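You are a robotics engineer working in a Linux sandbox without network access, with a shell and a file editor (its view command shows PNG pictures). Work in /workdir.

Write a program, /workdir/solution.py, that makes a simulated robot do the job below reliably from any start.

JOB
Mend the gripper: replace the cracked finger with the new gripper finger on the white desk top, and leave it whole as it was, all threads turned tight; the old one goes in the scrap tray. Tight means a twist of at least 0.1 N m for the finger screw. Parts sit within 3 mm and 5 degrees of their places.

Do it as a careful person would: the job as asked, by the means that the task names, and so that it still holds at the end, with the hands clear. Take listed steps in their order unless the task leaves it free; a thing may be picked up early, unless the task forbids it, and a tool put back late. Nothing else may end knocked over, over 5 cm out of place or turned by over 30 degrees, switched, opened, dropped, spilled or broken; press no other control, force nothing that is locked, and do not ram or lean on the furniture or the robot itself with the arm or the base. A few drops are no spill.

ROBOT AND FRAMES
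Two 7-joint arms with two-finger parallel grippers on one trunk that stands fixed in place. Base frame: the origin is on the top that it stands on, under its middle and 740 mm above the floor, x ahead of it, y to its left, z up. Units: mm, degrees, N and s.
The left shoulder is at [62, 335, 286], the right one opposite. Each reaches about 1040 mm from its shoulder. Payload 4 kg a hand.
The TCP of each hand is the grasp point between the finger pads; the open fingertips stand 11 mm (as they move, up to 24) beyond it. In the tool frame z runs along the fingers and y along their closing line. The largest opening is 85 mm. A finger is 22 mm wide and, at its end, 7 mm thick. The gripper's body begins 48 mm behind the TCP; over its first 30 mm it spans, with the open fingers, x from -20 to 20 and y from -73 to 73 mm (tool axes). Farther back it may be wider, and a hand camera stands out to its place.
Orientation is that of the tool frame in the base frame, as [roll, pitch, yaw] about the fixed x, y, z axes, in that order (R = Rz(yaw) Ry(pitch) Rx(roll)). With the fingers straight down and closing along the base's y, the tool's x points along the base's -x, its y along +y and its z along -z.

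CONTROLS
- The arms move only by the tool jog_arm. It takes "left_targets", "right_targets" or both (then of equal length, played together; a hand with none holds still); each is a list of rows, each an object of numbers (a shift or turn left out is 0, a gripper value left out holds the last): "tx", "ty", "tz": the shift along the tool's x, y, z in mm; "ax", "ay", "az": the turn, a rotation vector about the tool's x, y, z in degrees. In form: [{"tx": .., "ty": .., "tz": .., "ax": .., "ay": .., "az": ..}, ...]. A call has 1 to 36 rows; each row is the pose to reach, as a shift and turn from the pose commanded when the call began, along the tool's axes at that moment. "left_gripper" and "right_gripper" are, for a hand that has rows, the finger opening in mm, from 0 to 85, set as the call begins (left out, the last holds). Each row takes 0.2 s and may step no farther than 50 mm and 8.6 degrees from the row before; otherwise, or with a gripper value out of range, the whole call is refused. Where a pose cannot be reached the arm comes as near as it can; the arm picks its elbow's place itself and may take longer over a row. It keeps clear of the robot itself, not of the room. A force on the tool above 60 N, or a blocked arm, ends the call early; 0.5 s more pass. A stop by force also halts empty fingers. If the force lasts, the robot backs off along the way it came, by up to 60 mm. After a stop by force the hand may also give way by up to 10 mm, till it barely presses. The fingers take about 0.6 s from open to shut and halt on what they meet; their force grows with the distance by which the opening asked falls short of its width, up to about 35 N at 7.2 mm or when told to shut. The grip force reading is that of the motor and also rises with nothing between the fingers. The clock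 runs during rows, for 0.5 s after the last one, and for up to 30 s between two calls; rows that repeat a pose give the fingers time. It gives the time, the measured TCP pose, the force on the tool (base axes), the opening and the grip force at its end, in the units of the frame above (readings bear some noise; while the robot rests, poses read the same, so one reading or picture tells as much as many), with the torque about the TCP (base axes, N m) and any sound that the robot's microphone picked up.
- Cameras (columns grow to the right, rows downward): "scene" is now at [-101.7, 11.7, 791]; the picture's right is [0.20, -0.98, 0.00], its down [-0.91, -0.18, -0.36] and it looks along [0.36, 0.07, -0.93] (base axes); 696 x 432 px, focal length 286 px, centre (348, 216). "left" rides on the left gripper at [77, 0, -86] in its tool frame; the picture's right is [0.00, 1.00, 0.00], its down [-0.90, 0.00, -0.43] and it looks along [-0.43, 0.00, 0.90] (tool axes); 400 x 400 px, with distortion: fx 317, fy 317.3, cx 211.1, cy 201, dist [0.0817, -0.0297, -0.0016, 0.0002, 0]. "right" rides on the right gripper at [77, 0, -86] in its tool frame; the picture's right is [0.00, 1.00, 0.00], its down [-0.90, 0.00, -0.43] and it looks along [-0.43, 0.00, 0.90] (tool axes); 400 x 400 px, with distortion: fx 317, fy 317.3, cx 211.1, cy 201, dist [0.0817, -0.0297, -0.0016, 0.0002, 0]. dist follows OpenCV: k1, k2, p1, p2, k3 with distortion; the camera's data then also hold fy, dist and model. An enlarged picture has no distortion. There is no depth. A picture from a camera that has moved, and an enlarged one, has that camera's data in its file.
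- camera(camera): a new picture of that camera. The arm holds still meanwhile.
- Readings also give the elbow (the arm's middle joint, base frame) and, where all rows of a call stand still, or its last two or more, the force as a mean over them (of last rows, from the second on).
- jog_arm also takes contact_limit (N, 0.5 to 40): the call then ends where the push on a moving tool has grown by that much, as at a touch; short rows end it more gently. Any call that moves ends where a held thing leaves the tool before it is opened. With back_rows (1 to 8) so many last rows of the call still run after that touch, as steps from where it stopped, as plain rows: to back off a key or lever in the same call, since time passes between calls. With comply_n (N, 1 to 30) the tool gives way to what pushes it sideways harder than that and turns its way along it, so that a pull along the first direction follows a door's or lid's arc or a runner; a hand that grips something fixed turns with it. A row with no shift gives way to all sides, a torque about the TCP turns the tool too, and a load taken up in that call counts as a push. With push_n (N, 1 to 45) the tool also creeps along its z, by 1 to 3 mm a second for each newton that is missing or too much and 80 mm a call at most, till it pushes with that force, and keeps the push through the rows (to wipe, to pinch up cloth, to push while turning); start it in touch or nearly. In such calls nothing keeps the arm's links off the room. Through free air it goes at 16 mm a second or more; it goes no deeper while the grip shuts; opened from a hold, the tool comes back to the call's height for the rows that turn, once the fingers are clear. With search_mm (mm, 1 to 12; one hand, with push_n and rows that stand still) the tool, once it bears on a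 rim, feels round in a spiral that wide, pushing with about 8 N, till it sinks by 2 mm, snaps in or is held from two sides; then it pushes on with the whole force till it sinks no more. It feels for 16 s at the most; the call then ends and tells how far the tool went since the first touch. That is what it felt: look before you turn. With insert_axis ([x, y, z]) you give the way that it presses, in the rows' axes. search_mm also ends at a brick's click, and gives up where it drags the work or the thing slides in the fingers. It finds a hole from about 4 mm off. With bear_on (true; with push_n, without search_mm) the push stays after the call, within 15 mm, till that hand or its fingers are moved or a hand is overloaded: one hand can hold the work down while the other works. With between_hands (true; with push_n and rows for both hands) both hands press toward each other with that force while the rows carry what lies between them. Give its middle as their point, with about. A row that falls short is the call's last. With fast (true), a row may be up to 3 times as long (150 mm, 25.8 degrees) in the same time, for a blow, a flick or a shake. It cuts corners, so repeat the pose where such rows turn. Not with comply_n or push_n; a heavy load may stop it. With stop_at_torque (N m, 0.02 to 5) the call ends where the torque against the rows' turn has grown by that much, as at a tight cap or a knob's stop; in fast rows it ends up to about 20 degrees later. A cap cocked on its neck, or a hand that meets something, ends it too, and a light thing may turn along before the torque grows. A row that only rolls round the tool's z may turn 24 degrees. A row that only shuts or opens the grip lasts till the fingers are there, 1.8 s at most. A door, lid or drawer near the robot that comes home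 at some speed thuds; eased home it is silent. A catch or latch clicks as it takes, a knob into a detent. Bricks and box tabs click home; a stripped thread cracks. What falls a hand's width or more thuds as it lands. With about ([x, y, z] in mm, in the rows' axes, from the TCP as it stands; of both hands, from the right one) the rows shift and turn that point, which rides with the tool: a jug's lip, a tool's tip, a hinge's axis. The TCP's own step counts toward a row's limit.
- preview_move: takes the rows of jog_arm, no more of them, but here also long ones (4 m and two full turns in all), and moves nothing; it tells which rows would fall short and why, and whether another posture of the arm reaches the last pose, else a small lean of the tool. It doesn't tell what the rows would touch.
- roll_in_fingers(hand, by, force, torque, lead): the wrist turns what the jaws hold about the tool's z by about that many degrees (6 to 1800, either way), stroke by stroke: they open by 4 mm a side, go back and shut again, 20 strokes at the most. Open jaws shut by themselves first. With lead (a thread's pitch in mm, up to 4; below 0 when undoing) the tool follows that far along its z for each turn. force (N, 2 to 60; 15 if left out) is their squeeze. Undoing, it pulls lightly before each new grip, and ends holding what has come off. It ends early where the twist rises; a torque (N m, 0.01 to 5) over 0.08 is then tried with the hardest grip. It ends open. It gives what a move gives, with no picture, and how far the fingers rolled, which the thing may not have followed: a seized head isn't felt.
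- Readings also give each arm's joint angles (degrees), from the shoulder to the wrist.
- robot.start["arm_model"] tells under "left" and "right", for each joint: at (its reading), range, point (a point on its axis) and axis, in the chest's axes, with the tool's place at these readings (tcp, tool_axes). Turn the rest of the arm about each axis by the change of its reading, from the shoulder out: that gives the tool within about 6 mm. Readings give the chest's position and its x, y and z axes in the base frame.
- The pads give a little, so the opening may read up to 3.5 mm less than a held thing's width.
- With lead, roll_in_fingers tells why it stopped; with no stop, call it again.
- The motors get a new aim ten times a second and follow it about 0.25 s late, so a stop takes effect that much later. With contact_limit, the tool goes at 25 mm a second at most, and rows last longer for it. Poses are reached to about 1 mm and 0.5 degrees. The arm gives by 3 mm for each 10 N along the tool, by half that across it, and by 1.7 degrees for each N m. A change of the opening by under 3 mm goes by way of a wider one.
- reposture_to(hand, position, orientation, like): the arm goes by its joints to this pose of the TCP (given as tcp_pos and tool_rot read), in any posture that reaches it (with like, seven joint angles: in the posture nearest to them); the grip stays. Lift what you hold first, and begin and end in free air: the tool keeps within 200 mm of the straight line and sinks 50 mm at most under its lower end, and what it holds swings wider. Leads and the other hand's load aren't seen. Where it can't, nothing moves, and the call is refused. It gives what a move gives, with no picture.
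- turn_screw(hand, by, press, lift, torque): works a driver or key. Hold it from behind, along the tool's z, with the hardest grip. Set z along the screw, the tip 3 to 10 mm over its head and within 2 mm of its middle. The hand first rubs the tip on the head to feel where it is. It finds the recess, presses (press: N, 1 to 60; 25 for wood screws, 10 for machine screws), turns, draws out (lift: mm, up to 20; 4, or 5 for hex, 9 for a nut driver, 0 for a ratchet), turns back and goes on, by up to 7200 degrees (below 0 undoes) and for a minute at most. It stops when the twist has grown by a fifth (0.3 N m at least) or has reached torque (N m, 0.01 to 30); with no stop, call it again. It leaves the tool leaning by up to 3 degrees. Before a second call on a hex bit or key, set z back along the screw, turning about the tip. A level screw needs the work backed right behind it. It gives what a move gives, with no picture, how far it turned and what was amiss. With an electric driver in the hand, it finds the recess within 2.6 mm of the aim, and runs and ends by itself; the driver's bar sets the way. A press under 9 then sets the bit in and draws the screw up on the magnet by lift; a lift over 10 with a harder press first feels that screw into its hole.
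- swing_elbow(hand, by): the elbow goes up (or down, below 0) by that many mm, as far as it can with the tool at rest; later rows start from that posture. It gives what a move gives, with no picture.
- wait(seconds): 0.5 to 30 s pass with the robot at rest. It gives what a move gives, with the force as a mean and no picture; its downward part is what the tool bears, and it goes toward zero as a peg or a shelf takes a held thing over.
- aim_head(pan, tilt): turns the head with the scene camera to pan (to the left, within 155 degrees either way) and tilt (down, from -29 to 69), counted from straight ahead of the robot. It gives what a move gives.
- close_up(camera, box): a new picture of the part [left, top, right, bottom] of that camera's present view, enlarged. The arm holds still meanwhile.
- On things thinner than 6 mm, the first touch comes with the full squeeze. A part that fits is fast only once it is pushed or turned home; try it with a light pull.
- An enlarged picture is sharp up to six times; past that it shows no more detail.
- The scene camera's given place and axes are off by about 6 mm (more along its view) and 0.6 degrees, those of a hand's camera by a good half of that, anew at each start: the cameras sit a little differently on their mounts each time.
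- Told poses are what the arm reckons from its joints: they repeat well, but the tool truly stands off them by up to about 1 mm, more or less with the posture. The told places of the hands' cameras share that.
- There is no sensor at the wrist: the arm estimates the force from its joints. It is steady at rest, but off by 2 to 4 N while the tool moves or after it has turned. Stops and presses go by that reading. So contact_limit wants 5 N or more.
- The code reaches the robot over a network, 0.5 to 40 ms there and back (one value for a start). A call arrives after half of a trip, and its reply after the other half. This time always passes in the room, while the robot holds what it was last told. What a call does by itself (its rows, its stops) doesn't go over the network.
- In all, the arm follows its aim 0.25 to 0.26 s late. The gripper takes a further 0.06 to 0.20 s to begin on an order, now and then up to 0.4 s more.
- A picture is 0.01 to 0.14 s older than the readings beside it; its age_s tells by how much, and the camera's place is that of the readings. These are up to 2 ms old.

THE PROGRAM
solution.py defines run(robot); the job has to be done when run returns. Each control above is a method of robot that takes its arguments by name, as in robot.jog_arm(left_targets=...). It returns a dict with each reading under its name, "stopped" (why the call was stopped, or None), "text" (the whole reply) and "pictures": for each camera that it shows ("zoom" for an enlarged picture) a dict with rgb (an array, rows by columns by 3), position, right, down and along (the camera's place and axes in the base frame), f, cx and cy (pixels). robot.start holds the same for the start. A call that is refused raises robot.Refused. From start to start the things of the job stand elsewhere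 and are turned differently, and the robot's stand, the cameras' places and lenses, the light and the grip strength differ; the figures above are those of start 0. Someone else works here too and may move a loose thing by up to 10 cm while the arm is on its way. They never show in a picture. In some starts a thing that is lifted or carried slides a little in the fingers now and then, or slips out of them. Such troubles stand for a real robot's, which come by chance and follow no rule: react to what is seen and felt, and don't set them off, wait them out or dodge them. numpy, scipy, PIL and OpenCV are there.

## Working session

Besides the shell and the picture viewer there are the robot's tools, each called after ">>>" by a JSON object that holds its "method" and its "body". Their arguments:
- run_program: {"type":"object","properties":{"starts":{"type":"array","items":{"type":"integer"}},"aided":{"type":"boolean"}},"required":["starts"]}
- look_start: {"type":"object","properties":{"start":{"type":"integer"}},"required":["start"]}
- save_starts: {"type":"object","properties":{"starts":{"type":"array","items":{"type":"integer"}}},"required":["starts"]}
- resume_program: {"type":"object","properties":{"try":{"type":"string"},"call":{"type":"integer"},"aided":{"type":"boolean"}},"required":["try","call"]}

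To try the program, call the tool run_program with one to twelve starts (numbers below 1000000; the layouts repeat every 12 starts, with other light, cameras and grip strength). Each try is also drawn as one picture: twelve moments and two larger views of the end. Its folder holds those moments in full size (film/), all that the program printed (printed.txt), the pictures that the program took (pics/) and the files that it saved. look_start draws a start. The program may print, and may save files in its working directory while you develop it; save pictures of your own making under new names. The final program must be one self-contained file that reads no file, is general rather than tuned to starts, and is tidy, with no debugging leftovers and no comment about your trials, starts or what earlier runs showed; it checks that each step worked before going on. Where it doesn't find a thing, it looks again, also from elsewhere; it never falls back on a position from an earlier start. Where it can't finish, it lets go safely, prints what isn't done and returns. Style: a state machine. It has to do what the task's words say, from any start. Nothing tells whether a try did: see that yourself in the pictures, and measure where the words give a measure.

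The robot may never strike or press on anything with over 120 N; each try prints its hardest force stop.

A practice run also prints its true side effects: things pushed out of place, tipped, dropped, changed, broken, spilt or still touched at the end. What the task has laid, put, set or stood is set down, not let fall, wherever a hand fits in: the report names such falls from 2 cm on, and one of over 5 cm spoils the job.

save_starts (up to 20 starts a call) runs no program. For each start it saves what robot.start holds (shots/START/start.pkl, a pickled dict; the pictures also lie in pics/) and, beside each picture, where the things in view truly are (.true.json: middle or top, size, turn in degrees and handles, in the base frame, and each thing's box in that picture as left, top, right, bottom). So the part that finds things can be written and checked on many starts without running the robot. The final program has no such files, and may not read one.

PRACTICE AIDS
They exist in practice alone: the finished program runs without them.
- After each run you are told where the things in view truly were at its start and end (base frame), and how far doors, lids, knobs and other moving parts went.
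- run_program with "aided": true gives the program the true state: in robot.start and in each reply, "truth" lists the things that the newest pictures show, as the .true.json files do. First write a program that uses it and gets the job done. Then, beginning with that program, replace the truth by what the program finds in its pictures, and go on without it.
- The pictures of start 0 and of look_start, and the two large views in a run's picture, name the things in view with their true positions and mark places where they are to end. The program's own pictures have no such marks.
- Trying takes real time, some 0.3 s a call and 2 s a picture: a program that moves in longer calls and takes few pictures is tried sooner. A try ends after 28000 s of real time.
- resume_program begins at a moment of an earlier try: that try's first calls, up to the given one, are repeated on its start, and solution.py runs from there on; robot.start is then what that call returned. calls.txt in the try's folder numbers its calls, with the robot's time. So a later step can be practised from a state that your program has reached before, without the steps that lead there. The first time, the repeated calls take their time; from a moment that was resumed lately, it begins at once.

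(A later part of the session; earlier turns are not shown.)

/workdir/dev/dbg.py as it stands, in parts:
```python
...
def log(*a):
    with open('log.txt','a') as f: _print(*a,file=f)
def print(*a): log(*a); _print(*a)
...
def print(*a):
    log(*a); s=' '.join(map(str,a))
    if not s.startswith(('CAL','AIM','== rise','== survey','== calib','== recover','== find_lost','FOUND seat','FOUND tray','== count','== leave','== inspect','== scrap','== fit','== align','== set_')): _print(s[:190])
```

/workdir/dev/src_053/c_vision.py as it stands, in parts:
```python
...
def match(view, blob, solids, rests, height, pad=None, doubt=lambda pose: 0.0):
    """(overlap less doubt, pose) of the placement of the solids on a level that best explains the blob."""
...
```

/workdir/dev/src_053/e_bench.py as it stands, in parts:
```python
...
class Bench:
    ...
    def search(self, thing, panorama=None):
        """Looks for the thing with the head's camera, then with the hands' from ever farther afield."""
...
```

View /workdir/pics/m.png

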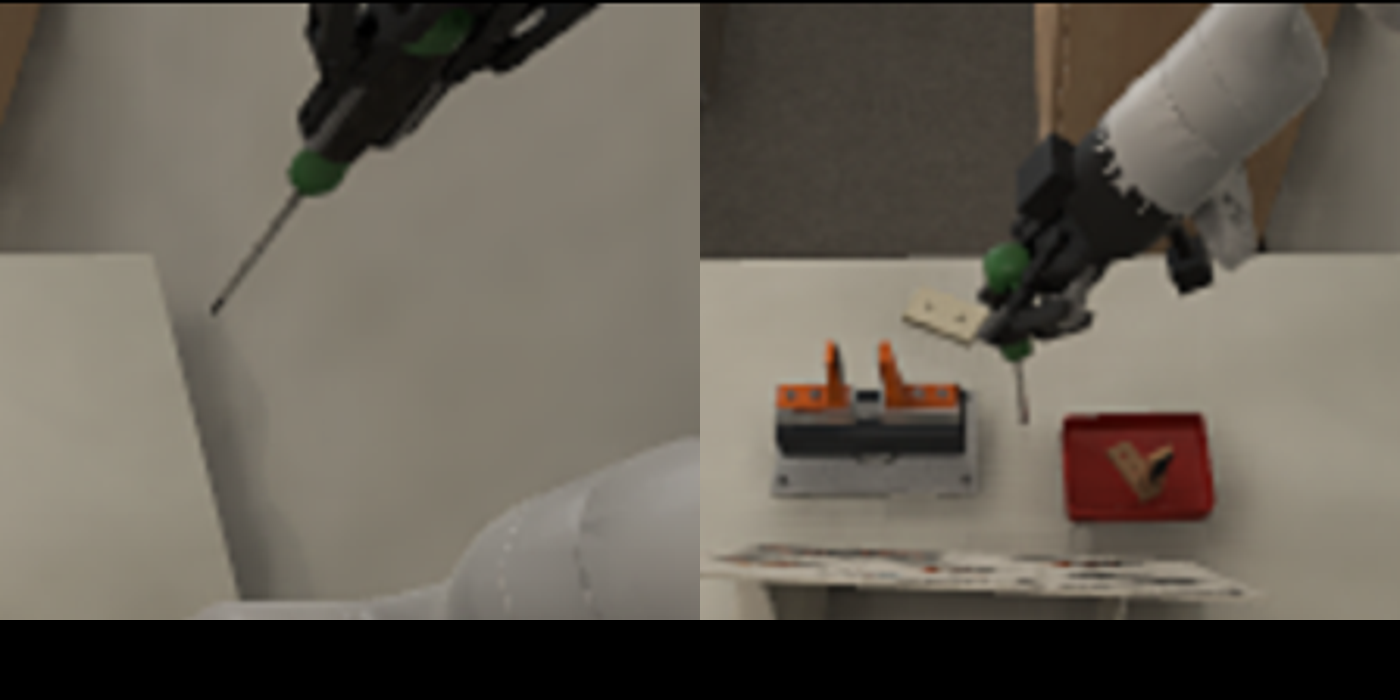

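```bash
cd /workdir && sed -n '/== undo_screws call 59/,/== undo_screws call 196/p' runs/053_start81/log.txt | grep -v "^IN\|STROKE" | awk 'NR<14 || NR>100' | cut -c1-170; grep "^IN\|STROKE" runs/053_start81/log.txt | tail -16 | cut -c1-200; ls runs/053_start81/pics | sed -n '20,50p' | tr '\n' ' '
```

```text
== undo_screws call 59 t 126 cpu 9
  60 repos t 129.3 r [377.3, -291.0, 430.5] [179.8, 0.1, 7.0] F [1.2, 2.2, 1.2] op 46.4 0.0 q [6, 1, -1, 83, 0, 96, 0] like [7, 1, 0, 83, 0, 96, 0]  
  61 repos t 131.1 l [199.4, 6.8, 345.4] [-144.8, -0.2, -150.1] F [-0.2, -0.1, -1.7] op 28.8 24.6 q [94, -19, 14, 124, 23, 42, 58] like [97, -18, 16, 124, 25, 43, 56]  
  62 repos t 133.9 l [189.8, -77.8, 320.0] [179.9, 0.0, -90.1] F [-2.7, 0.7, -1.0] op 28.8 25.0 q [71, 17, -2, 84, 0, 79, 17] like [72, 16, 0, 84, 0, 79, 18]  
  63 jog_a t 135.0 l [98.9, -77.5, 320.1] [-179.9, 0.0, -90.0] F [-1.1, 0.0, -1.6] op 28.8 24.7 q [80, 14, -6, 88, 2, 78, 4]   
  64 close_up left t None
  65 jog_a t 137.1 l [279.0, -77.7, 319.6] [-179.9, 0.0, -89.9] F [-2.2, -1.0, -3.0] op 28.8 24.7 q [62, 21, 1, 78, 0, 81, 28]   
  66 close_up left t None
  67 jog_a t 138.8 l [197.0, -78.9, 319.4] [-179.2, -0.5, -89.8] F [-0.2, -0.3, -1.2] op 28.8 24.3 q [70, 16, -2, 85, 1, 78, 17]   
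  68 jog_a t 139.7 l [197.0, -78.8, 251.4] [-179.2, -0.6, -89.8] F [-1.2, 1.1, -1.3] op 28.8 25.0 q [70, 19, -3, 94, 2, 66, 17]   
  69 jog_a t 142.4 l [196.9, -79.1, 237.9] [-179.2, -0.5, -89.8] F [0.1, -0.8, -0.8] op 28.8 24.1 q [69, 20, -3, 95, 2, 64, 17]  STOP stopped in row 11 (left hand): the f
  70 jog_a t 143.1 l [196.9, -79.3, 237.9] [-179.3, -0.4, -89.8] F [-0.2, 0.9, 4.2] op 28.8 24.2 q [69, 20, -3, 95, 2, 64, 17]   
PRESS short 2.50
  153 jog_a t 320.2 l [188.5, -68.3, 238.6] [-179.1, -0.2, -139.0] F [0.1, 0.8, 9.2] op 30.1 22.2 q [72, 18, 0, 98, 0, 63, 67]   
  154 jog_a t 323.1 l [191.5, -68.8, 239.0] [-178.9, -0.7, -41.4] F [0.6, -0.6, 5.4] op 30.1 22.1 q [87, 19, 19, 97, -5, 65, -25]   
  155 jog_a t 326.4 l [189.1, -67.8, 244.5] [-178.9, -0.2, -138.8] F [0.8, -0.8, 1.7] op 30.1 22.2 q [72, 18, -1, 97, 0, 64, 66]   
  156 jog_a t 327.3 l [188.2, -68.6, 239.8] [-179.2, -0.3, -139.3] F [-0.3, 1.5, 8.2] op 29.6 22.3 q [71, 18, -1, 98, 0, 63, 67]   
  157 jog_a t 330.2 l [191.2, -68.9, 240.0] [-178.9, -0.9, -41.2] F [-0.1, -0.6, 8.5] op 29.6 21.9 q [87, 19, 20, 97, -6, 65, -25]   
  158 jog_a t 333.5 l [188.4, -68.4, 245.2] [-178.9, -0.2, -138.9] F [0.2, -0.3, 0.1] op 29.6 22.0 q [72, 18, 0, 97, 0, 64, 67]   
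  159 jog_a t 334.4 l [188.1, -68.8, 240.0] [-179.1, -0.4, -138.9] F [-1.0, 0.9, 8.1] op 29.6 22.0 q [72, 18, 0, 98, 0, 63, 67]   
  160 jog_a t 337.4 l [191.5, -69.0, 240.0] [-178.9, -0.7, -41.2] F [-0.8, 0.3, 7.1] op 29.6 21.9 q [88, 19, 21, 97, -6, 65, -24]   
  161 jog_a t 340.7 l [188.7, -68.7, 244.7] [-178.8, -0.1, -139.0] F [0.0, -0.3, 2.0] op 29.6 22.3 q [73, 18, 1, 97, 0, 64, 67]   
  162 jog_a t 341.6 l [187.0, -69.2, 240.2] [-179.0, -0.2, -139.0] F [0.3, 1.5, 7.0] op 29.6 21.9 q [73, 18, 1, 98, 0, 63, 67]   
  163 jog_a t 344.5 l [191.6, -68.8, 240.4] [-179.0, -0.8, -41.1] F [0.1, 0.4, 4.4] op 29.6 21.8 q [87, 19, 20, 97, -6, 65, -25]   
  164 jog_a t 347.8 l [188.3, -68.9, 245.0] [-178.8, -0.1, -138.8] F [-0.1, -0.9, 2.6] op 29.6 21.5 q [73, 18, 2, 97, 0, 64, 67]   
  165 jog_a t 348.7 l [186.3, -69.8, 240.2] [-179.0, -0.3, -139.3] F [-1.7, 1.2, 7.6] op 29.6 21.6 q [73, 18, 1, 98, 0, 63, 67]   
  166 jog_a t 351.6 l [190.6, -68.6, 240.0] [-178.7, -0.5, -41.1] F [-2.3, -1.2, 2.4] op 29.6 21.2 q [89, 19, 22, 97, -6, 65, -24]   
  167 jog_a t 355.0 l [187.0, -69.7, 245.1] [-179.0, -0.2, -138.9] F [0.1, 0.3, 1.9] op 29.6 21.2 q [74, 18, 2, 97, 0, 64, 67]   
  168 jog_a t 355.9 l [187.0, -70.2, 239.5] [-179.1, -0.3, -138.9] F [-1.1, 1.5, 6.0] op 29.6 20.6 q [73, 18, 2, 98, 0, 63, 67]   
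undo_screws: the screwdriver has shifted in the jaws
== recover call 168 t 356 cpu 10
  169 jog_a t 357.0 l [186.5, -69.8, 287.1] [-179.0, -0.2, -138.8] F [-0.9, 1.0, -0.6] op 29.6 21.5 q [73, 16, 1, 92, 0, 72, 67]   
== undo_screws call 169 t 357 cpu 10
  170 repos t 360.5 l [190.0, -79.1, 319.4] [-179.0, -0.2, -89.9] F [0.9, 0.6, -0.5] op 28.8 19.9 q [73, 16, 0, 85, 1, 78, 17] like [73, 16, 0, 85, 1, 78, 17]  
  171 jog_a t 361.4 l [99.6, -78.7, 320.2] [-178.9, -0.2, -89.9] F [0.8, 0.8, 0.1] op 28.8 20.0 q [82, 14, -4, 88, 2, 78, 4]   
  172 close_up left t None
  173 jog_a t 363.5 l [279.3, -78.7, 320.3] [-179.0, -0.2, -89.9] F [-0.7, -0.4, -0.3] op 28.8 19.7 q [62, 21, 0, 78, 1, 80, 28]   
  174 close_up left t None
  175 jog_a t 365.9 l [99.9, -124.1, 319.5] [-179.0, -0.2, -89.9] F [0.2, 0.8, -1.7] op 28.8 20.0 q [81, 20, -6, 79, 3, 80, 2]   
  176 close_up left t None
  177 jog_a t 367.6 l [99.9, -34.4, 319.3] [-179.0, -0.1, -89.9] F [-1.6, 0.0, 0.3] op 28.8 19.8 q [78, 8, -8, 95, 2, 76, 4]   
  178 close_up left t None
  179 jog_a t 369.9 l [278.8, -123.5, 319.5] [-179.0, -0.2, -89.9] F [0.6, 0.5, -0.8] op 28.8 19.5 q [65, 26, 1, 70, 0, 83, 26]   
  180 close_up left t None
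  181 jog_a t 371.0 l [279.2, -33.3, 320.6] [-179.0, -0.3, -89.9] F [0.3, -1.6, -1.7] op 28.8 20.1 q [60, 15, 0, 86, 1, 78, 31]   
  182 close_up left t None
undo_screws: the screwdriver's tip cannot be made out
== recover call 182 t 371 cpu 11
== undo_screws call 182 t 371 cpu 11
  183 repos t 373.4 r [284.7, -459.9, 429.8] [179.9, 0.0, -30.1] F [0.2, 0.5, 1.4] op 46.4 0.0 q [-25, -7, 4, 91, 1, 97, -1] like [-30, -7, 0, 90, 0, 97, 0]  
  184 repos t 375.9 l [190.0, -78.5, 320.4] [-179.0, -0.2, -89.9] F [0.4, 0.9, -1.5] op 28.8 20.0 q [70, 16, -4, 85, 2, 78, 16] like [73, 16, 0, 85, 1, 78, 17]  
  185 jog_a t 376.8 l [99.5, -78.7, 320.0] [-178.9, -0.2, -90.0] F [-0.7, -0.9, -0.5] op 28.8 19.7 q [79, 14, -8, 88, 3, 78, 2]   
  186 close_up left t None
  187 jog_a t 378.9 l [279.0, -79.2, 319.6] [-179.0, -0.2, -89.9] F [-0.8, 1.7, -1.1] op 28.8 20.0 q [62, 21, -1, 78, 1, 80, 27]   
  188 close_up left t None
  189 jog_a t 381.2 l [99.9, -123.3, 319.8] [-179.0, -0.2, -89.9] F [-0.3, 1.4, -0.8] op 28.8 19.0 q [82, 20, -4, 79, 3, 80, 3]   
  190 close_up left t None
  191 jog_a t 382.9 l [100.3, -33.8, 319.7] [-179.0, -0.2, -89.9] F [-0.7, -1.4, -1.0] op 28.8 19.6 q [80, 8, -6, 95, 2, 76, 4]   
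  192 close_up left t None
  193 jog_a t 384.6 l [279.8, -124.1, 320.0] [-179.0, -0.2, -89.9] F [-1.6, -1.2, -1.1] op 28.8 20.2 q [65, 27, 1, 69, 0, 84, 26]   
  194 close_up left t None
  195 jog_a t 385.8 l [279.6, -34.3, 320.0] [-179.0, -0.3, -89.9] F [0.1, -0.1, -0.6] op 28.8 19.9 q [60, 16, 1, 86, 0, 78, 31]   
  196 close_up left t None
undo_screws: the screwdriver's tip cannot be made out
== recover call 196 t 386 cpu 12
== undo_screws call 196 t 386 cpu 12
IN [ 0.19 -0.6   5.2 ] aim [-0.73 -0.22  2.5 ]
STROKE h 5.00 stop False swing 49 torque [ 0.   -0.01  0.03] tip [ -1.9    2.7  155.87] place [ 0.29 -0.84  0.  ] room 165
IN [-0.14 -0.21  5.21] aim [-0.41 -1.    2.4 ]
STROKE h 5.40 stop False swing 48 torque [-0.1  -0.24 -0.28] tip [ -1.9    2.7  155.87] place [ 0.29 -0.84  0.  ] room 164
IN [-0.21  0.31  1.9 ] aim [-0.47  0.51 -1.8 ]
STROKE h 0.50 stop False swing 49 torque [ 0.05 -0.03  0.17] tip [ -1.9    2.7  155.87] place [0.2  0.16 0.  ] room 167
IN [-0.33 -0.29  0.7 ] aim [-0.99  0.03 -2.1 ]
STROKE h 1.10 stop False swing 49 torque [-0.01  0.07  0.17] tip [ -1.9    2.7  155.87] place [0.2  0.16 0.  ] room 167
IN [-1.01 -0.57  1.9 ] aim [-1.01 -0.14 -1.5 ]
STROKE h 2.10 stop False swing 49 torque [-0.05  0.02 -0.01] tip [ -1.9    2.7  155.87] place [0.2  0.16 0.  ] room 166
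IN [-1.15 -1.15  2.1 ] aim [-1.37 -0.16 -0.5 ]
STROKE h 2.10 stop False swing 49 torque [-0.24 -0.05  0.  ] tip [ -1.9    2.7  155.87] place [0.2  0.16 0.  ] room 166
IN [-1.66 -1.4   2.3 ] aim [-2.36 -0.78 -0.5 ]
STROKE h 2.50 stop False swing 49 torque [-0.22  0.12 -0.05] tip [ -1.9    2.7  155.87] place [0.2  0.16 0.  ] room 166
IN [-2.56 -2.18  2.3 ] aim [-2.81 -1.21 -0.1 ]
STROKE h 2.10 stop False swing 49 torque [-0.04 -0.13  0.08] tip [ -1.9    2.7  155.87] place [0.2  0.16 0.  ] room 165
014_zoom.png 017_zoom.json 017_zoom.png 019_zoom.json 019_zoom.png 022_zoom.json 022_zoom.png 024_zoom.json 024_zoom.png 029_zoom.json 029_zoom.png 031_zoom.json 031_zoom.png 035_zoom.json 035_zoom.png 038_zoom.json 038_zoom.png 040_zoom.json 040_zoom.png 043_zoom.json 043_zoom.png 045_zoom.json 045_zoom.png 048_zoom.json 048_zoom.png 053_zoom.json 053_zoom.png 055_zoom.json 055_zoom.png 080_zoom.json 080_zoom.png 
```

```bash
cd /workdir && ls runs/053_start81/pics/*.png | sed -n '24,36p' | tr '\n' ' '; python3 -c "
from PIL import Image
import glob
f=sorted(glob.glob('runs/053_start81/pics/*.png'))
f=[x for x in f if any(k in x for k in ('064','066','172','174','176','178'))]
g=sorted(glob.glob('runs/053_start81/film/*'))
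W=Image.new('RGB',(1500,650))
for i,x in enumerate(f[:6]): W.paste(Image.open(x).resize((250,250)),(250*i,0))
W.paste(Image.open(g[9]),(0,250)); W.paste(Image.open(g[10]),(650,250)); print(g)
W.save('pics/m.png')"
```

```text
runs/053_start81/pics/055_zoom.png runs/053_start81/pics/080_zoom.png runs/053_start81/pics/083_zoom.png runs/053_start81/pics/092_zoom.png runs/053_start81/pics/174_zoom.png runs/053_start81/pics/205_zoom.png runs/053_start81/pics/208_zoom.png runs/053_start81/pics/210_zoom.png runs/053_start81/pics/212_zoom.png runs/053_start81/pics/214_zoom.png runs/053_start81/pics/216_zoom.png runs/053_start81/pics/220_zoom.png runs/053_start81/pics/222_zoom.png ['runs/053_start81/film/00_0s.png', 'runs/053_start81/film/01_35s.png', 'runs/053_start81/film/02_65s.png', 'runs/053_start81/film/03_93s.png', 'runs/053_start81/film/04_122s.png', 'runs/053_start81/film/05_144s.png', 'runs/053_start81/film/06_184s.png', 'runs/053_start81/film/07_216s.png', 'runs/053_start81/film/08_274s.png', 'runs/053_start81/film/09_345s.png', 'runs/053_start81/film/10_404s.png', 'runs/053_start81/film/11_495s.png']
```

View /workdir/pics/m.png

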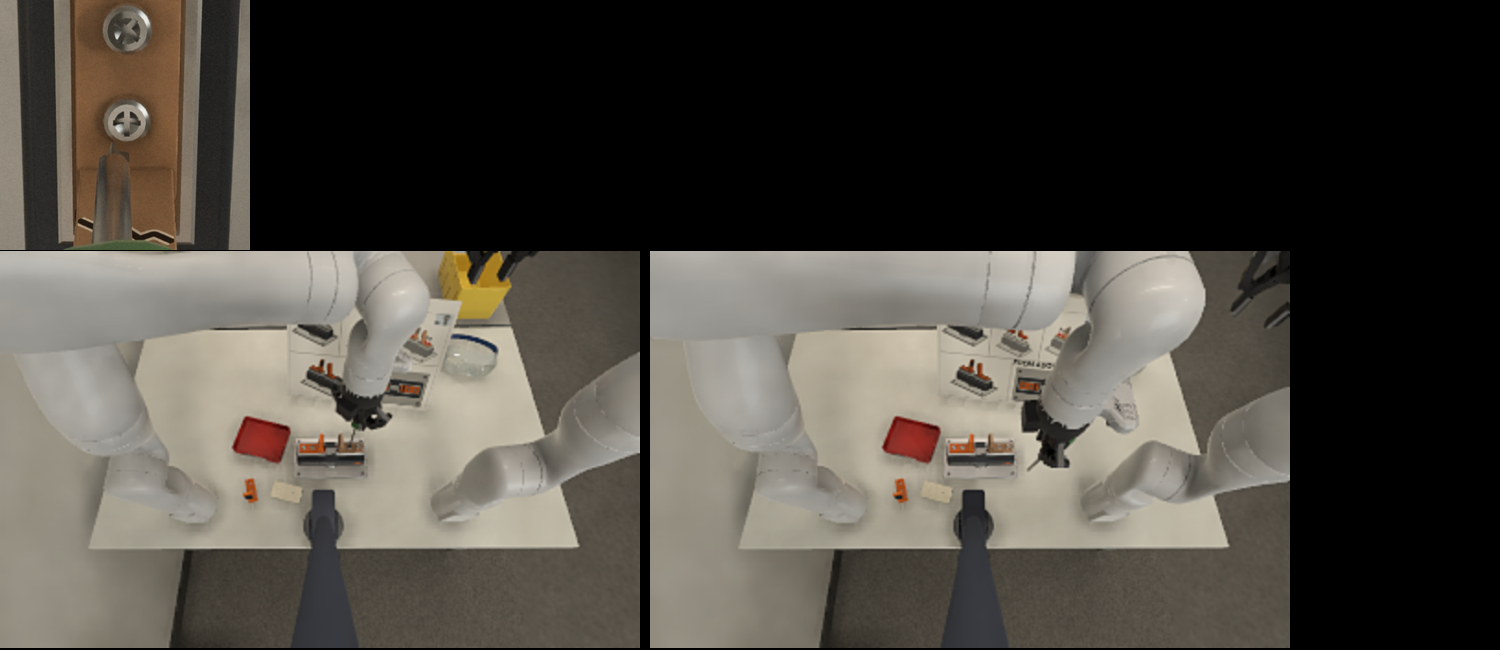

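```bash
cd /workdir && python3 -c "
from PIL import Image
W=Image.new('RGB',(1400,700))
for i,x in enumerate(('080','083','205','208','210','212','214','216')): W.paste(Image.open('runs/053_start81/pics/%s_zoom.png'%x).resize((350,350)),(350*(i%4),350*(i//4)))
W.save('pics/m.png')"; sed -n '/^def find_bit/,/^def /p' src/c_vision.py; for s in 74 76 77 78 79 80 81 82 83; do echo -n "$s: "; grep -m1 -A12 "== pass_driver call" runs/053_start$s/log.txt | grep -o "op [23][0-9]\.[0-9] [0-9.]*" | sed -n '1p;$p' | tr '\n' ' '; sed -n '/== undo_screws/,$p' runs/053_start$s/log.txt | grep -o "op [23][0-9]\.[0-9] [1-4][0-9]\.[0-9]*" | awk '$2>28{print $2}' | uniq | head -30 | tr '\n' ' '; echo; done
```

```text
def find_bit(views, size):
    """The pixel where the held screwdriver's black tip ends, from views of it over changing ground.

    size is the width of a pixel at the tip."""
    light = np.max([view.light for view in views], axis=0)
    dark = np.maximum(1 - light / np.median(light), 0)

    def box(width, height, right=0.0, down=0.0):
        mean = ndimage.uniform_filter(dark, (int(height / size), int(width / size)))
        return ndimage.shift(mean, (-down / size, -right / size), order=0, cval=1)

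    fit = box(6, 2) - np.max([box(9, 2, down=-5), box(2, 4, right=-5), box(2, 4, right=5)], axis=0)
    row, column = np.unravel_index(fit.argmax(), fit.shape)
    if fit[row, column] < 0.25:
        return None
    corner = np.array([column - int(4.5 / size), row - int(5 / size)])
    black = dark[corner[1]:row + int(1 / size), corner[0]:column + int(4.5 / size)] > 0.55 * box(6, 2)[row, column]
    columns = np.nonzero(black.sum(0) > 2)[0]
    middle = (columns[0] + columns[-1]) / 2
    if not 5.3 < np.ptp(columns) * size < 7.2:
        return None
    return corner + (middle, black.argmax(0)[columns[np.abs(columns - middle) * size < 2.7]].mean() - 0.5)


def adjust(sightings, guess):
74: op 26.4 37.6 op 28.8 37.9 28.8 
76: op 27.1 36.7 op 28.7 37.3 28.7 
77: op 28.1 34.2 op 33.2 34.6 32.8 32.0 31.6 31.2 29.6 29.1 28.8 34.0 28.8 28.1 
78: op 27.2 21.1 op 33.2 20.4 32.8 32.0 31.6 31.3 37.6 33.7 33.2 32.8 36.7 36.0 35.5 35.2 34.9 34.0 33.2 32.5 32.0 31.6 31.3 31.6 
79: op 26.4 26.7 op 33.2 26.3 33.2 32.5 32.0 31.6 31.3 
80: op 27.2 23.4 op 32.8 23.0 32.8 28.9 30.0 29.6 29.2 28.9 
81: op 27.2 24.9 op 28.8 24.7 28.8 30.1 29.6 28.8 28.5 
82: op 26.5 42.3 op 28.8 41.9 28.8 29.2 31.7 31.1 30.8 29.2 
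83: op 27.2 26.0 op 33.3 25.8 32.8 32.3 32.0 31.7 
```

View /workdir/pics/m.png

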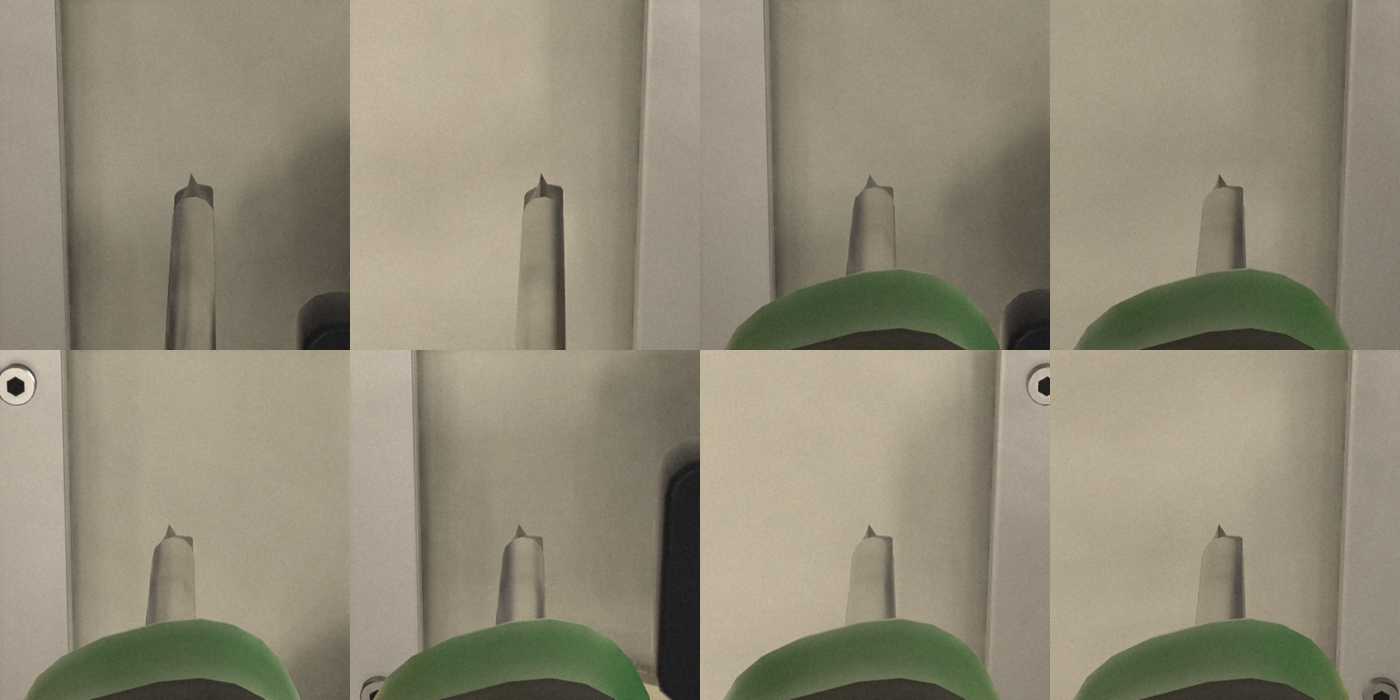

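```bash
cd /workdir && cat > dev/strokes.py <<'EOF'
import sys,re
op=None
for l in open('runs/%s/log.txt'%sys.argv[1]):
    m=re.search(r' op ([\d.]+) ([\d.]+)',l)
    if m and 'jog' in l: op=m.groups(); n=l.split()[0]
    if l.startswith('IN'): IN=re.findall(r'\[(.*?)\]',l)[0]; op0=op
    elif l.startswith('STROKE'):
        h=re.search(r'h ([-\d.]+) stop (\w+) swing (-?\d+) torque \[(.*?)\]',l)
        print('%s in %s|h%s %s sw%s tz %s op %s>%s g%s'%(n,' '.join('%5.1f'%float(x) for x in IN.split()),h[1][:4],h[2][0],h[3],h[4].split()[2],op0[0],op[0],op[1]))
    elif re.match(r'TIP|AIM|== (undo|tight|check)|\w+: ',l): print(l.strip()[:110])
EOF
python3 dev/strokes.py 053_start82 | head -80
```

```text
== undo_screws call 58 t 129 cpu 8
TIP [  2.98   3.8  156.13] azimuth 89.73505087476225
AIM 0 [0.03 0.17 0.  ]
77 in   0.8  -1.0   2.2|h1.32 F sw49 tz 0.19 op 28.8>28.8 g41.7
80 in   0.6  -0.7   3.0|h0.52 F sw49 tz 0.19 op 28.8>28.8 g42.2
85 in   2.4  -1.9   0.5|h0.71 F sw49 tz 0.2 op 28.8>28.8 g41.7
88 in   2.3  -1.7   0.6|h0.82 F sw49 tz 0.21 op 28.8>28.8 g41.5
91 in   2.2  -1.7   0.8|h1.12 F sw49 tz 0.24 op 28.8>28.8 g41.4
94 in   2.3  -1.8   1.1|h1.52 F sw49 tz 0.19 op 28.8>28.8 g42.0
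97 in   2.1  -2.0   1.5|h1.51 F sw49 tz 0.16 op 28.8>28.8 g41.6
100 in   2.5  -2.0   1.5|h2.01 F sw49 tz 0.24 op 28.8>28.8 g41.8
103 in   2.1  -1.8   1.9|h2.11 F sw49 tz 0.12 op 28.8>28.8 g41.9
106 in   2.0  -1.8   2.0|h2.32 F sw49 tz 0.24 op 28.8>28.8 g42.0
109 in   2.4  -2.0   2.3|h2.70 F sw49 tz 0.24 op 28.8>28.8 g41.6
112 in   1.9  -1.8   2.6|h2.92 F sw49 tz 0.13 op 28.8>28.8 g41.6
115 in   2.0  -1.7   2.8|h3.31 F sw49 tz 0.15 op 28.8>28.8 g42.0
118 in   1.7  -1.7   3.1|h3.41 F sw49 tz 0.22 op 28.8>28.8 g42.1
121 in   1.7  -1.8   3.6|h3.71 F sw49 tz 0.3 op 28.8>28.8 g41.1
124 in   2.4  -2.0   3.6|h4.01 F sw49 tz 0.19 op 28.8>28.8 g41.7
127 in   2.3  -1.9   3.8|h4.12 F sw49 tz 0.25 op 28.8>28.8 g41.4
130 in   2.3  -1.8   4.1|h4.21 F sw49 tz 0.21 op 28.8>28.8 g42.1
133 in   2.5  -1.8   4.4|h4.71 F sw49 tz 0.17 op 28.8>28.8 g41.8
136 in   2.4  -2.2   4.6|h4.61 F sw49 tz 0.23 op 28.8>28.8 g42.1
139 in   2.1  -1.9   5.9|h4.71 F sw47 tz -0.61 op 28.8>29.2 g41.9
150 in   0.1  -2.5   4.9|h4.90 F sw49 tz 0.27 op 29.2>29.2 g42.3
153 in   0.8  -2.9   5.8|h4.90 F sw49 tz 0.21 op 29.2>29.2 g41.9
156 in   0.6  -1.9   4.9|h5.01 F sw49 tz 0.22 op 29.2>29.2 g41.9
159 in   1.0  -2.2   6.0|h4.69 F sw46 tz -1.27 op 29.2>31.7 g41.5
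AIM 1 [-0.04 -0.32  0.  ]
170 in   1.4   0.1  -0.3|h0.20 F sw49 tz 0.3 op 31.1>30.8 g41.7
173 in   0.8  -0.5  -0.3|h0.20 F sw49 tz 0.33 op 30.8>30.8 g41.6
176 in   1.4   0.6  -0.3|h0.20 F sw49 tz 0.21 op 30.8>30.8 g41.7
179 in   0.8   0.3  -0.3|h0.20 F sw49 tz 0.1 op 30.8>30.8 g41.9
182 in   0.9  -0.3  -0.4|h0.20 F sw49 tz 0.22 op 30.8>30.8 g41.4
185 in   0.9   0.3  -0.3|h0.20 F sw49 tz 0.25 op 30.8>30.8 g41.7
188 in   0.6   0.6  -0.3|h0.20 F sw49 tz 0.17 op 30.8>30.8 g41.9
191 in   0.1   1.3  -0.3|h0.20 F sw49 tz 0.28 op 30.8>30.8 g42.1
194 in   0.5   0.6  -0.2|h0.20 F sw49 tz 0.27 op 29.2>29.2 g42.4
197 in  -0.2   0.6  -0.1|h0.20 F sw49 tz 0.18 op 29.2>29.2 g42.1
200 in  -0.7   0.5  -0.8|h0.20 F sw49 tz 0.11 op 29.2>29.2 g41.9
undo_screws: the screw does not come up
== undo_screws call 201 t 426 cpu 9
TIP [  9.64   0.8  155.3 ] azimuth 89.73505087476225
AIM 1 [-0.04 -0.1   0.  ]
217 in   0.5  -0.4   2.1|h1.09 F sw49 tz 0.07 op 29.2>29.2 g41.2
220 in   0.4  -0.6   1.3|h1.50 F sw49 tz 0.23 op 29.2>29.2 g41.8
223 in   0.6  -0.4   2.4|h1.83 F sw49 tz 0.15 op 29.2>29.2 g41.8
226 in   0.5  -0.6   2.4|h2.10 F sw49 tz 0.13 op 29.2>29.2 g42.0
229 in   0.5  -0.5   3.0|h2.29 F sw49 tz 0.17 op 29.2>29.2 g41.7
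232 in   0.3  -0.2   3.0|h2.25 F sw49 tz 0.12 op 29.2>29.2 g42.1
235 in   0.8  -0.4   3.2|h2.49 F sw49 tz 0.19 op 29.2>29.2 g41.9
238 in   0.4  -0.1   3.5|h2.90 F sw49 tz 0.2 op 29.2>29.2 g41.9
241 in   0.3  -0.7   3.9|h3.32 F sw49 tz 0.21 op 29.2>29.2 g41.9
244 in   0.3  -0.6   4.2|h3.30 F sw49 tz 0.22 op 29.2>29.2 g41.5
247 in   0.2  -0.7   3.4|h3.79 F sw49 tz 0.3 op 29.2>29.2 g41.5
250 in   0.2  -0.7   4.6|h4.02 F sw49 tz 0.11 op 29.2>29.2 g42.2
253 in   0.1  -0.6   5.0|h4.10 F sw49 tz 0.15 op 29.2>29.2 g41.7
256 in   0.2  -0.6   5.1|h4.29 F sw49 tz 0.17 op 29.2>29.2 g41.5
259 in   0.4  -0.5   5.4|h4.68 F sw49 tz 0.18 op 29.2>29.2 g41.7
262 in   0.4  -0.6   5.5|h4.78 F sw49 tz 0.22 op 29.2>29.2 g42.1
265 in   0.5  -0.5   6.2|h5.28 F sw49 tz 0.04 op 29.2>29.2 g41.5
268 in   0.6  -0.5   6.2|h5.40 F sw49 tz 0.18 op 29.2>29.2 g41.8
271 in   0.6  -0.8   6.5|h5.42 F sw49 tz 0.12 op 29.2>29.2 g41.8
274 in   0.8  -0.3   5.6|h5.40 F sw49 tz 0.15 op 29.2>29.2 g41.5
277 in   0.2  -0.2   5.7|h5.51 F sw49 tz 0.17 op 29.2>29.2 g42.2
280 in   0.0  -0.5   5.7|h5.70 F sw49 tz 0.11 op 29.2>29.2 g42.0
take_old_finger: the screwdriver has slipped out of the fingers
find_lost: the screwdriver is nowhere to be seen
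find_lost: the screwdriver is nowhere to be seen
find_lost: the screwdriver is nowhere to be seen
```

```bash
cd /workdir && python3 dev/strokes.py 053_start78 | sed -n '/== tighten/,$p' | head -75
```

```text
== tighten_screws call 328 t 626 cpu 21
TIP [  2.06   0.47 156.69] azimuth -9.479571504475246
AIM 1 [ 0.06 -0.06  0.  ]
346 in   0.4  -0.3   5.3|h5.11 F sw-49 tz 0.04 op 34.9>34.9 g19.4
349 in   0.8  -0.1   5.2|h4.80 F sw-49 tz 0.03 op 34.9>34.9 g20.1
352 in   1.1  -0.1   5.7|h4.51 F sw-49 tz 0.1 op 34.9>34.9 g20.4
355 in   0.8  -0.1   5.5|h4.51 F sw-49 tz -0.21 op 34.9>34.9 g20.1
358 in   1.1   0.1   4.9|h4.21 F sw-49 tz 0.05 op 34.9>34.9 g19.9
361 in   1.1  -0.2   4.8|h3.71 F sw-49 tz 0.01 op 34.9>34.9 g19.5
364 in   1.0   0.2   4.6|h3.71 F sw-49 tz 0.08 op 34.9>34.9 g20.5
367 in   0.9   0.3   4.6|h3.41 F sw-49 tz -0.03 op 34.9>34.9 g20.5
370 in   1.2   0.2   4.2|h3.21 F sw-49 tz -0.03 op 34.9>34.9 g19.7
AIM 0 [-0.17  0.02  0.  ]
377 in   0.6  -0.5   6.7|h5.31 F sw-49 tz -0.09 op 34.0>34.0 g20.1
380 in   0.8  -0.2   6.3|h5.01 F sw-49 tz -0.2 op 34.0>34.0 g20.9
383 in   1.5  -0.2   5.3|h5.11 F sw-49 tz -0.23 op 33.2>33.2 g20.8
386 in   2.1   0.2   5.1|h4.91 F sw-49 tz 0. op 32.5>32.5 g20.3
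tighten_screws: the screwdriver has shifted in the jaws
== tighten_screws call 391 t 748 cpu 22
TIP [ -1.87  -0.21 156.89] azimuth -9.479571504475246
AIM 0 [0.19 0.11 0.  ]
407 in   0.7  -0.3   5.5|h4.40 F sw-49 tz 0.04 op 32.5>32.5 g20.6
410 in   1.5   0.7   5.2|h4.10 F sw-49 tz 0.22 op 32.5>32.5 g20.9
413 in   1.9   0.8   5.0|h3.70 F sw-49 tz 0.1 op 32.5>32.5 g20.9
416 in   2.5   1.0   4.4|h3.30 F sw-49 tz -0.13 op 32.0>32.0 g20.9
419 in   2.6   0.9   4.3|h3.10 F sw-49 tz -0.22 op 32.0>32.0 g20.5
422 in   3.1   1.2   3.8|h2.90 F sw-49 tz -0.09 op 32.0>32.0 g20.8
425 in   3.0   1.4   3.5|h2.40 F sw-49 tz -0.22 op 32.0>32.0 g20.5
tighten_screws: the screwdriver has shifted in the jaws
== tighten_screws call 428 t 819 cpu 22
TIP [ -5.38  -0.32 156.64] azimuth -9.479571504475246
AIM 0 [ 0.05 -0.27  0.  ]
444 in   1.6   0.1   3.5|h2.08 F sw-49 tz 0.01 op 31.6>31.6 g21.1
447 in   2.2   0.9   2.9|h1.78 F sw-49 tz 0.1 op 31.6>31.6 g20.7
tighten_screws: the screwdriver does not find the recess
== tighten_screws call 450 t 852 cpu 23
TIP [  0.2   -0.12 155.8 ] azimuth -9.479571504475246
AIM 0 [ 0.11 -0.17  0.  ]
466 in   0.8  -0.3   2.2|h1.90 F sw-49 tz 0.04 op 31.3>31.3 g20.5
469 in   0.7  -0.2   2.7|h1.50 F sw-49 tz -0.08 op 31.3>31.3 g20.5
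tighten_screws: the screwdriver does not find the recess
== tighten_screws call 474 t 885 cpu 23
TIP [  6.4   -0.22 155.6 ] azimuth -9.479571504475246
AIM 0 [0.16 0.04 0.  ]
490 in   0.5   0.1   2.5|h1.80 T sw26 tz 0.32 op 31.3>31.3 g21.0
493 in   0.5  -0.2   2.7|h1.42 F sw-49 tz 0.15 op 31.3>31.3 g20.6
496 in   0.5   0.1   2.2|h1.21 F sw-49 tz 0. op 31.3>31.3 g20.8
499 in   0.6   0.1   2.1|h1.02 F sw-49 tz 0.12 op 31.3>31.3 g20.3
502 in   0.7   0.2   0.9|h0.91 T sw19 tz -0.11 op 31.3>31.3 g20.6
505 in   0.7   0.2   1.9|h0.81 T sw9 tz 0.01 op 31.3>31.3 g20.8
AIM 1 [0.46 0.09 0.  ]
512 in   0.8   0.5   3.7|h2.80 F sw-49 tz -0.04 op 31.3>31.3 g20.3
515 in   0.9   0.3   3.0|h2.71 F sw-49 tz -0.24 op 31.3>31.3 g21.2
518 in   0.6   0.6   3.6|h2.40 F sw-49 tz -0.28 op 31.3>31.3 g21.1
521 in   0.8   0.5   3.3|h2.09 F sw-49 tz 0.11 op 31.3>31.3 g20.5
524 in   0.7   0.4   3.0|h1.80 F sw-49 tz -0.02 op 31.3>31.3 g20.5
527 in   0.6   0.3   2.8|h1.51 F sw-49 tz -0.04 op 31.3>31.3 g20.1
530 in   0.9   0.4   2.5|h1.31 F sw-49 tz -0.06 op 31.3>31.3 g20.3
533 in   1.1   0.4   2.3|h1.10 F sw-49 tz 0.22 op 31.3>31.3 g20.7
536 in   1.0   0.6   2.1|h0.91 F sw-48 tz 0.16 op 31.3>31.3 g20.4
539 in   1.1   0.4   1.0|h0.80 T sw28 tz -0.17 op 31.3>31.3 g20.6
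542 in   0.9   0.6   1.9|h0.92 T sw24 tz 0.17 op 31.3>31.3 g20.8
== check_screws call 543 t 1011 cpu 24
TIP [  5.97  -0.27 155.31] azimuth -9.479571504475246
AIM 0 [ 0.02 -0.21  0.  ]
559 in   0.7  -0.0   2.1|h1.21 T sw1 tz -0.11 op 31.3>31.3 g20.8
562 in   0.6   0.1   2.1|h1.32 T sw-6 tz -0.09 op 31.3>31.3 g20.4
AIM 1 [-0.22  0.03  0.  ]
569 in   0.4  -0.2   2.3|h1.31 T sw20 tz 0.16 op 31.3>31.3 g20.9
572 in   0.2  -0.3   2.1|h1.11 T sw12 tz -0.13 op 31.3>31.6 g21.3
```

```bash
cd /workdir && cat > dev/ends.py <<'EOF'
import sys,re,glob
for d in sys.argv[1:]:
    op=None; seqs=[]; st=None
    for l in open(d+'/log.txt'):
        m=re.search(r' op ([\d.]+) ([\d.]+)',l)
        if m and 'jog' in l: op=m.groups()
        if l.startswith('== '): st=l.split()[1]
        if st!='undo_screws': continue
        if l.startswith('AIM'): seqs.append([])
        if l.startswith('IN'): IN=[float(x) for x in re.findall(r'\[(.*?)\]',l)[0].split()]
        elif l.startswith('STROKE'):
            h=re.search(r'h ([-\d.]+) stop (\w+) swing (-?\d+) torque \[(.*?)\]',l)
            seqs[-1].append((float(h[1]),float(h[4].split()[2]),op[0],IN,int(h[3])))
    for s in seqs:
        if not s: continue
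        print(d[5:],'g',op[1][:2],'n%2d'%len(s),'op',s[0][2],s[-1][2],'e%.1f'%((s[-1][3][0]**2+s[-1][3][1]**2)**.5),' '.join('%.1f%s'%(h,'(%.1f)'%t if t<-0.15 else '') for h,t,o,i,w in s[-8:]))
EOF
python3 dev/ends.py runs/046_* runs/050_* runs/053_start{74,76,77,78,79,80,81,82,83}
```

```text
046_start48 g 0. n22 op 33.2 32.8 e1.4 4.5 4.7(-0.2) 5.0 5.1 5.3 5.4 5.3 5.3
046_start48 g 0. n22 op 32.8 32.5 e1.3 4.0 4.4 4.5 4.8 5.1 5.1 5.0 4.8
046_start49 g 0. n 2 op 28.8 28.8 e3.6 0.9 1.0
046_start49 g 0. n20 op 28.8 28.8 e0.8 4.4 4.7 5.2 5.2(-0.2) 5.6 5.4 5.3 5.3
046_start49 g 0. n22 op 28.8 28.8 e0.8 4.5 5.0 5.0 5.2 5.4 5.3 5.4 5.5
046_start50 g 0. n21 op 28.9 28.9 e0.6 4.1(-0.2) 4.1(-0.4) 4.6(-0.4) 4.7(-0.2) 5.2(-0.3) 5.0(-0.3) 4.8(-0.2) 5.1(-0.4)
046_start50 g 0. n21 op 28.9 28.9 e0.8 3.8(-0.2) 4.0(-0.3) 4.5(-0.3) 4.8 4.7(-0.2) 4.8(-0.2) 4.9(-0.3) 4.9(-0.3)
046_start53 g 0. n23 op 32.8 31.1 e0.8 4.7 4.8 5.1 5.2 5.6 5.3 5.3 5.1
046_start53 g 0. n22 op 31.1 29.2 e0.3 4.6 4.6 4.8 5.2 5.3 5.4(-0.2) 5.3(-0.6) 5.3
046_start59 g 0. n22 op 32.8 31.2 e1.3 4.6 4.7(-0.2) 5.1(-0.2) 5.2 5.3 5.3 5.2 5.2
046_start59 g 0. n22 op 31.2 31.2 e1.5 4.3 4.6 5.1 5.3 5.1 5.3 5.4 5.1
046_start63 g 0. n22 op 32.8 32.5 e0.4 4.3 4.6 4.8 4.9 5.0 5.1 5.1 4.9
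046_start63 g 0. n22 op 32.5 31.6 e1.0 4.2 4.5 4.7 4.8 5.0 4.9 4.9 4.9
046_start64 g 0. n22 op 32.0 31.4 e1.3 4.4 4.7(-0.2) 5.1(-0.2) 5.3 5.4 5.3 5.3 5.4
046_start64 g 0. n23 op 31.4 31.4 e1.8 4.6(-0.2) 4.9 5.1 5.5 5.4 5.4 5.5 5.4
046_start68 g 0. n22 op 28.9 28.9 e0.6 4.5 4.6 5.0 5.2 5.4 5.3 5.6 5.4
046_start68 g 0. n23 op 28.9 29.6 e1.1 4.5 4.8 5.2 5.2 5.5(-0.7) 5.2 5.3 5.3
050_start72 g 0. n12 op 31.6 31.6 e0.9 2.1 2.2 2.5 2.6 2.9 3.1 3.4 3.6
050_start72 g 0. n 8 op 31.3 31.3 e0.9 4.4 4.8(-0.2) 4.8 5.2 5.6(-0.2) 5.6 5.2(-0.2) 5.5
050_start72 g 0. n22 op 31.3 31.3 e1.2 4.7 4.6 5.1 5.4 5.4 5.5(-0.2) 5.5 5.5
050_start73 g 0. n22 op 28.8 28.8 e1.5 4.6 4.8 5.0 5.4 5.6 5.6 5.4 5.5
050_start73 g 0. n22 op 28.8 28.8 e1.6 4.5 4.9 5.2 5.4 5.5 5.4 5.4 5.5
053_start74 g 0. n22 op 28.8 28.8 e0.7 4.7 4.9 5.2 5.3 5.5 5.5 5.5 5.3
053_start74 g 0. n21 op 28.8 28.8 e1.3 4.3 4.6 5.0 5.2 5.5 5.5 5.2 5.4
053_start76 g 0. n21 op 28.7 28.7 e1.1 4.0(-0.2) 4.4(-0.2) 4.7(-0.2) 5.1(-0.3) 5.3(-0.3) 5.3(-0.2) 5.2(-0.2) 5.2(-0.3)
053_start76 g 0. n22 op 28.7 28.7 e2.5 4.1(-0.3) 4.4(-0.3) 4.6(-0.3) 5.1(-0.2) 5.2(-0.2) 5.1(-0.3) 5.3(-0.2) 5.2(-0.2)
053_start77 g 0. n24 op 31.6 29.1 e1.0 4.8(-0.2) 5.0(-0.3) 5.2(-0.4) 5.9(-1.0) 5.9(-0.3) 5.9(-0.3) 5.9(-0.5) 5.9(-0.2)
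053_start77 g 0. n 5 op 29.1 29.1 e0.8 1.5(-0.3) 1.8(-0.3) 2.2 2.3(-0.2) 2.5(-0.3)
053_start77 g 0. n16 op 28.8 28.8 e0.9 4.5 4.9 5.1 5.3 5.4(-0.2) 5.4 5.4 5.2
053_start78 g 0. n22 op 32.8 31.3 e1.4 4.0 4.3 4.6 4.6 4.9 4.8 4.9 5.0
053_start78 g 0. n27 op 31.3 35.5 e1.6 4.9(-0.5) 5.1 5.3 5.8 5.6 5.9 5.7 5.7
053_start79 g 0. n22 op 31.6 31.3 e2.0 4.0 4.2 4.5 4.6 4.9 4.7 5.0 4.8
053_start79 g 0. n22 op 31.3 31.3 e1.4 3.9(-0.2) 4.1 4.6(-0.2) 4.8 4.8(-0.2) 4.7 5.0 4.6
053_start80 g 0. n24 op 32.8 28.9 e2.2 5.1(-0.2) 5.2 5.4 5.9(-0.6) 5.9 5.9 5.9 5.9
053_start80 g 0. n21 op 28.9 28.9 e2.0 5.1 5.2 5.4 5.7 5.9(-0.2) 5.9 5.9 5.9
053_start81 g 0. n22 op 28.8 30.1 e0.3 4.2 4.6 4.8 4.9 5.1 5.1 5.0 5.4(-0.3)
053_start81 g 0. n 6 op 30.1 29.6 e3.4 0.5 1.1 2.1 2.1 2.5 2.1
053_start82 g 0. n25 op 28.8 31.7 e2.4 4.2 4.7 4.6 4.7(-0.6) 4.9 4.9 5.0 4.7(-1.3)
053_start82 g 0. n11 op 30.8 29.2 e0.8 0.2 0.2 0.2 0.2 0.2 0.2 0.2 0.2
053_start82 g 0. n22 op 29.2 29.2 e0.5 4.7 4.8 5.3 5.4 5.4 5.4 5.5 5.7
053_start83 g 0. n21 op 32.8 32.8 e1.2 4.3 4.5 4.7 4.9 5.2 5.2 5.1 5.2
053_start83 g 0. n22 op 32.8 32.8 e1.7 4.6 4.7 4.9 5.3 5.4 5.2 5.2 5.3
```

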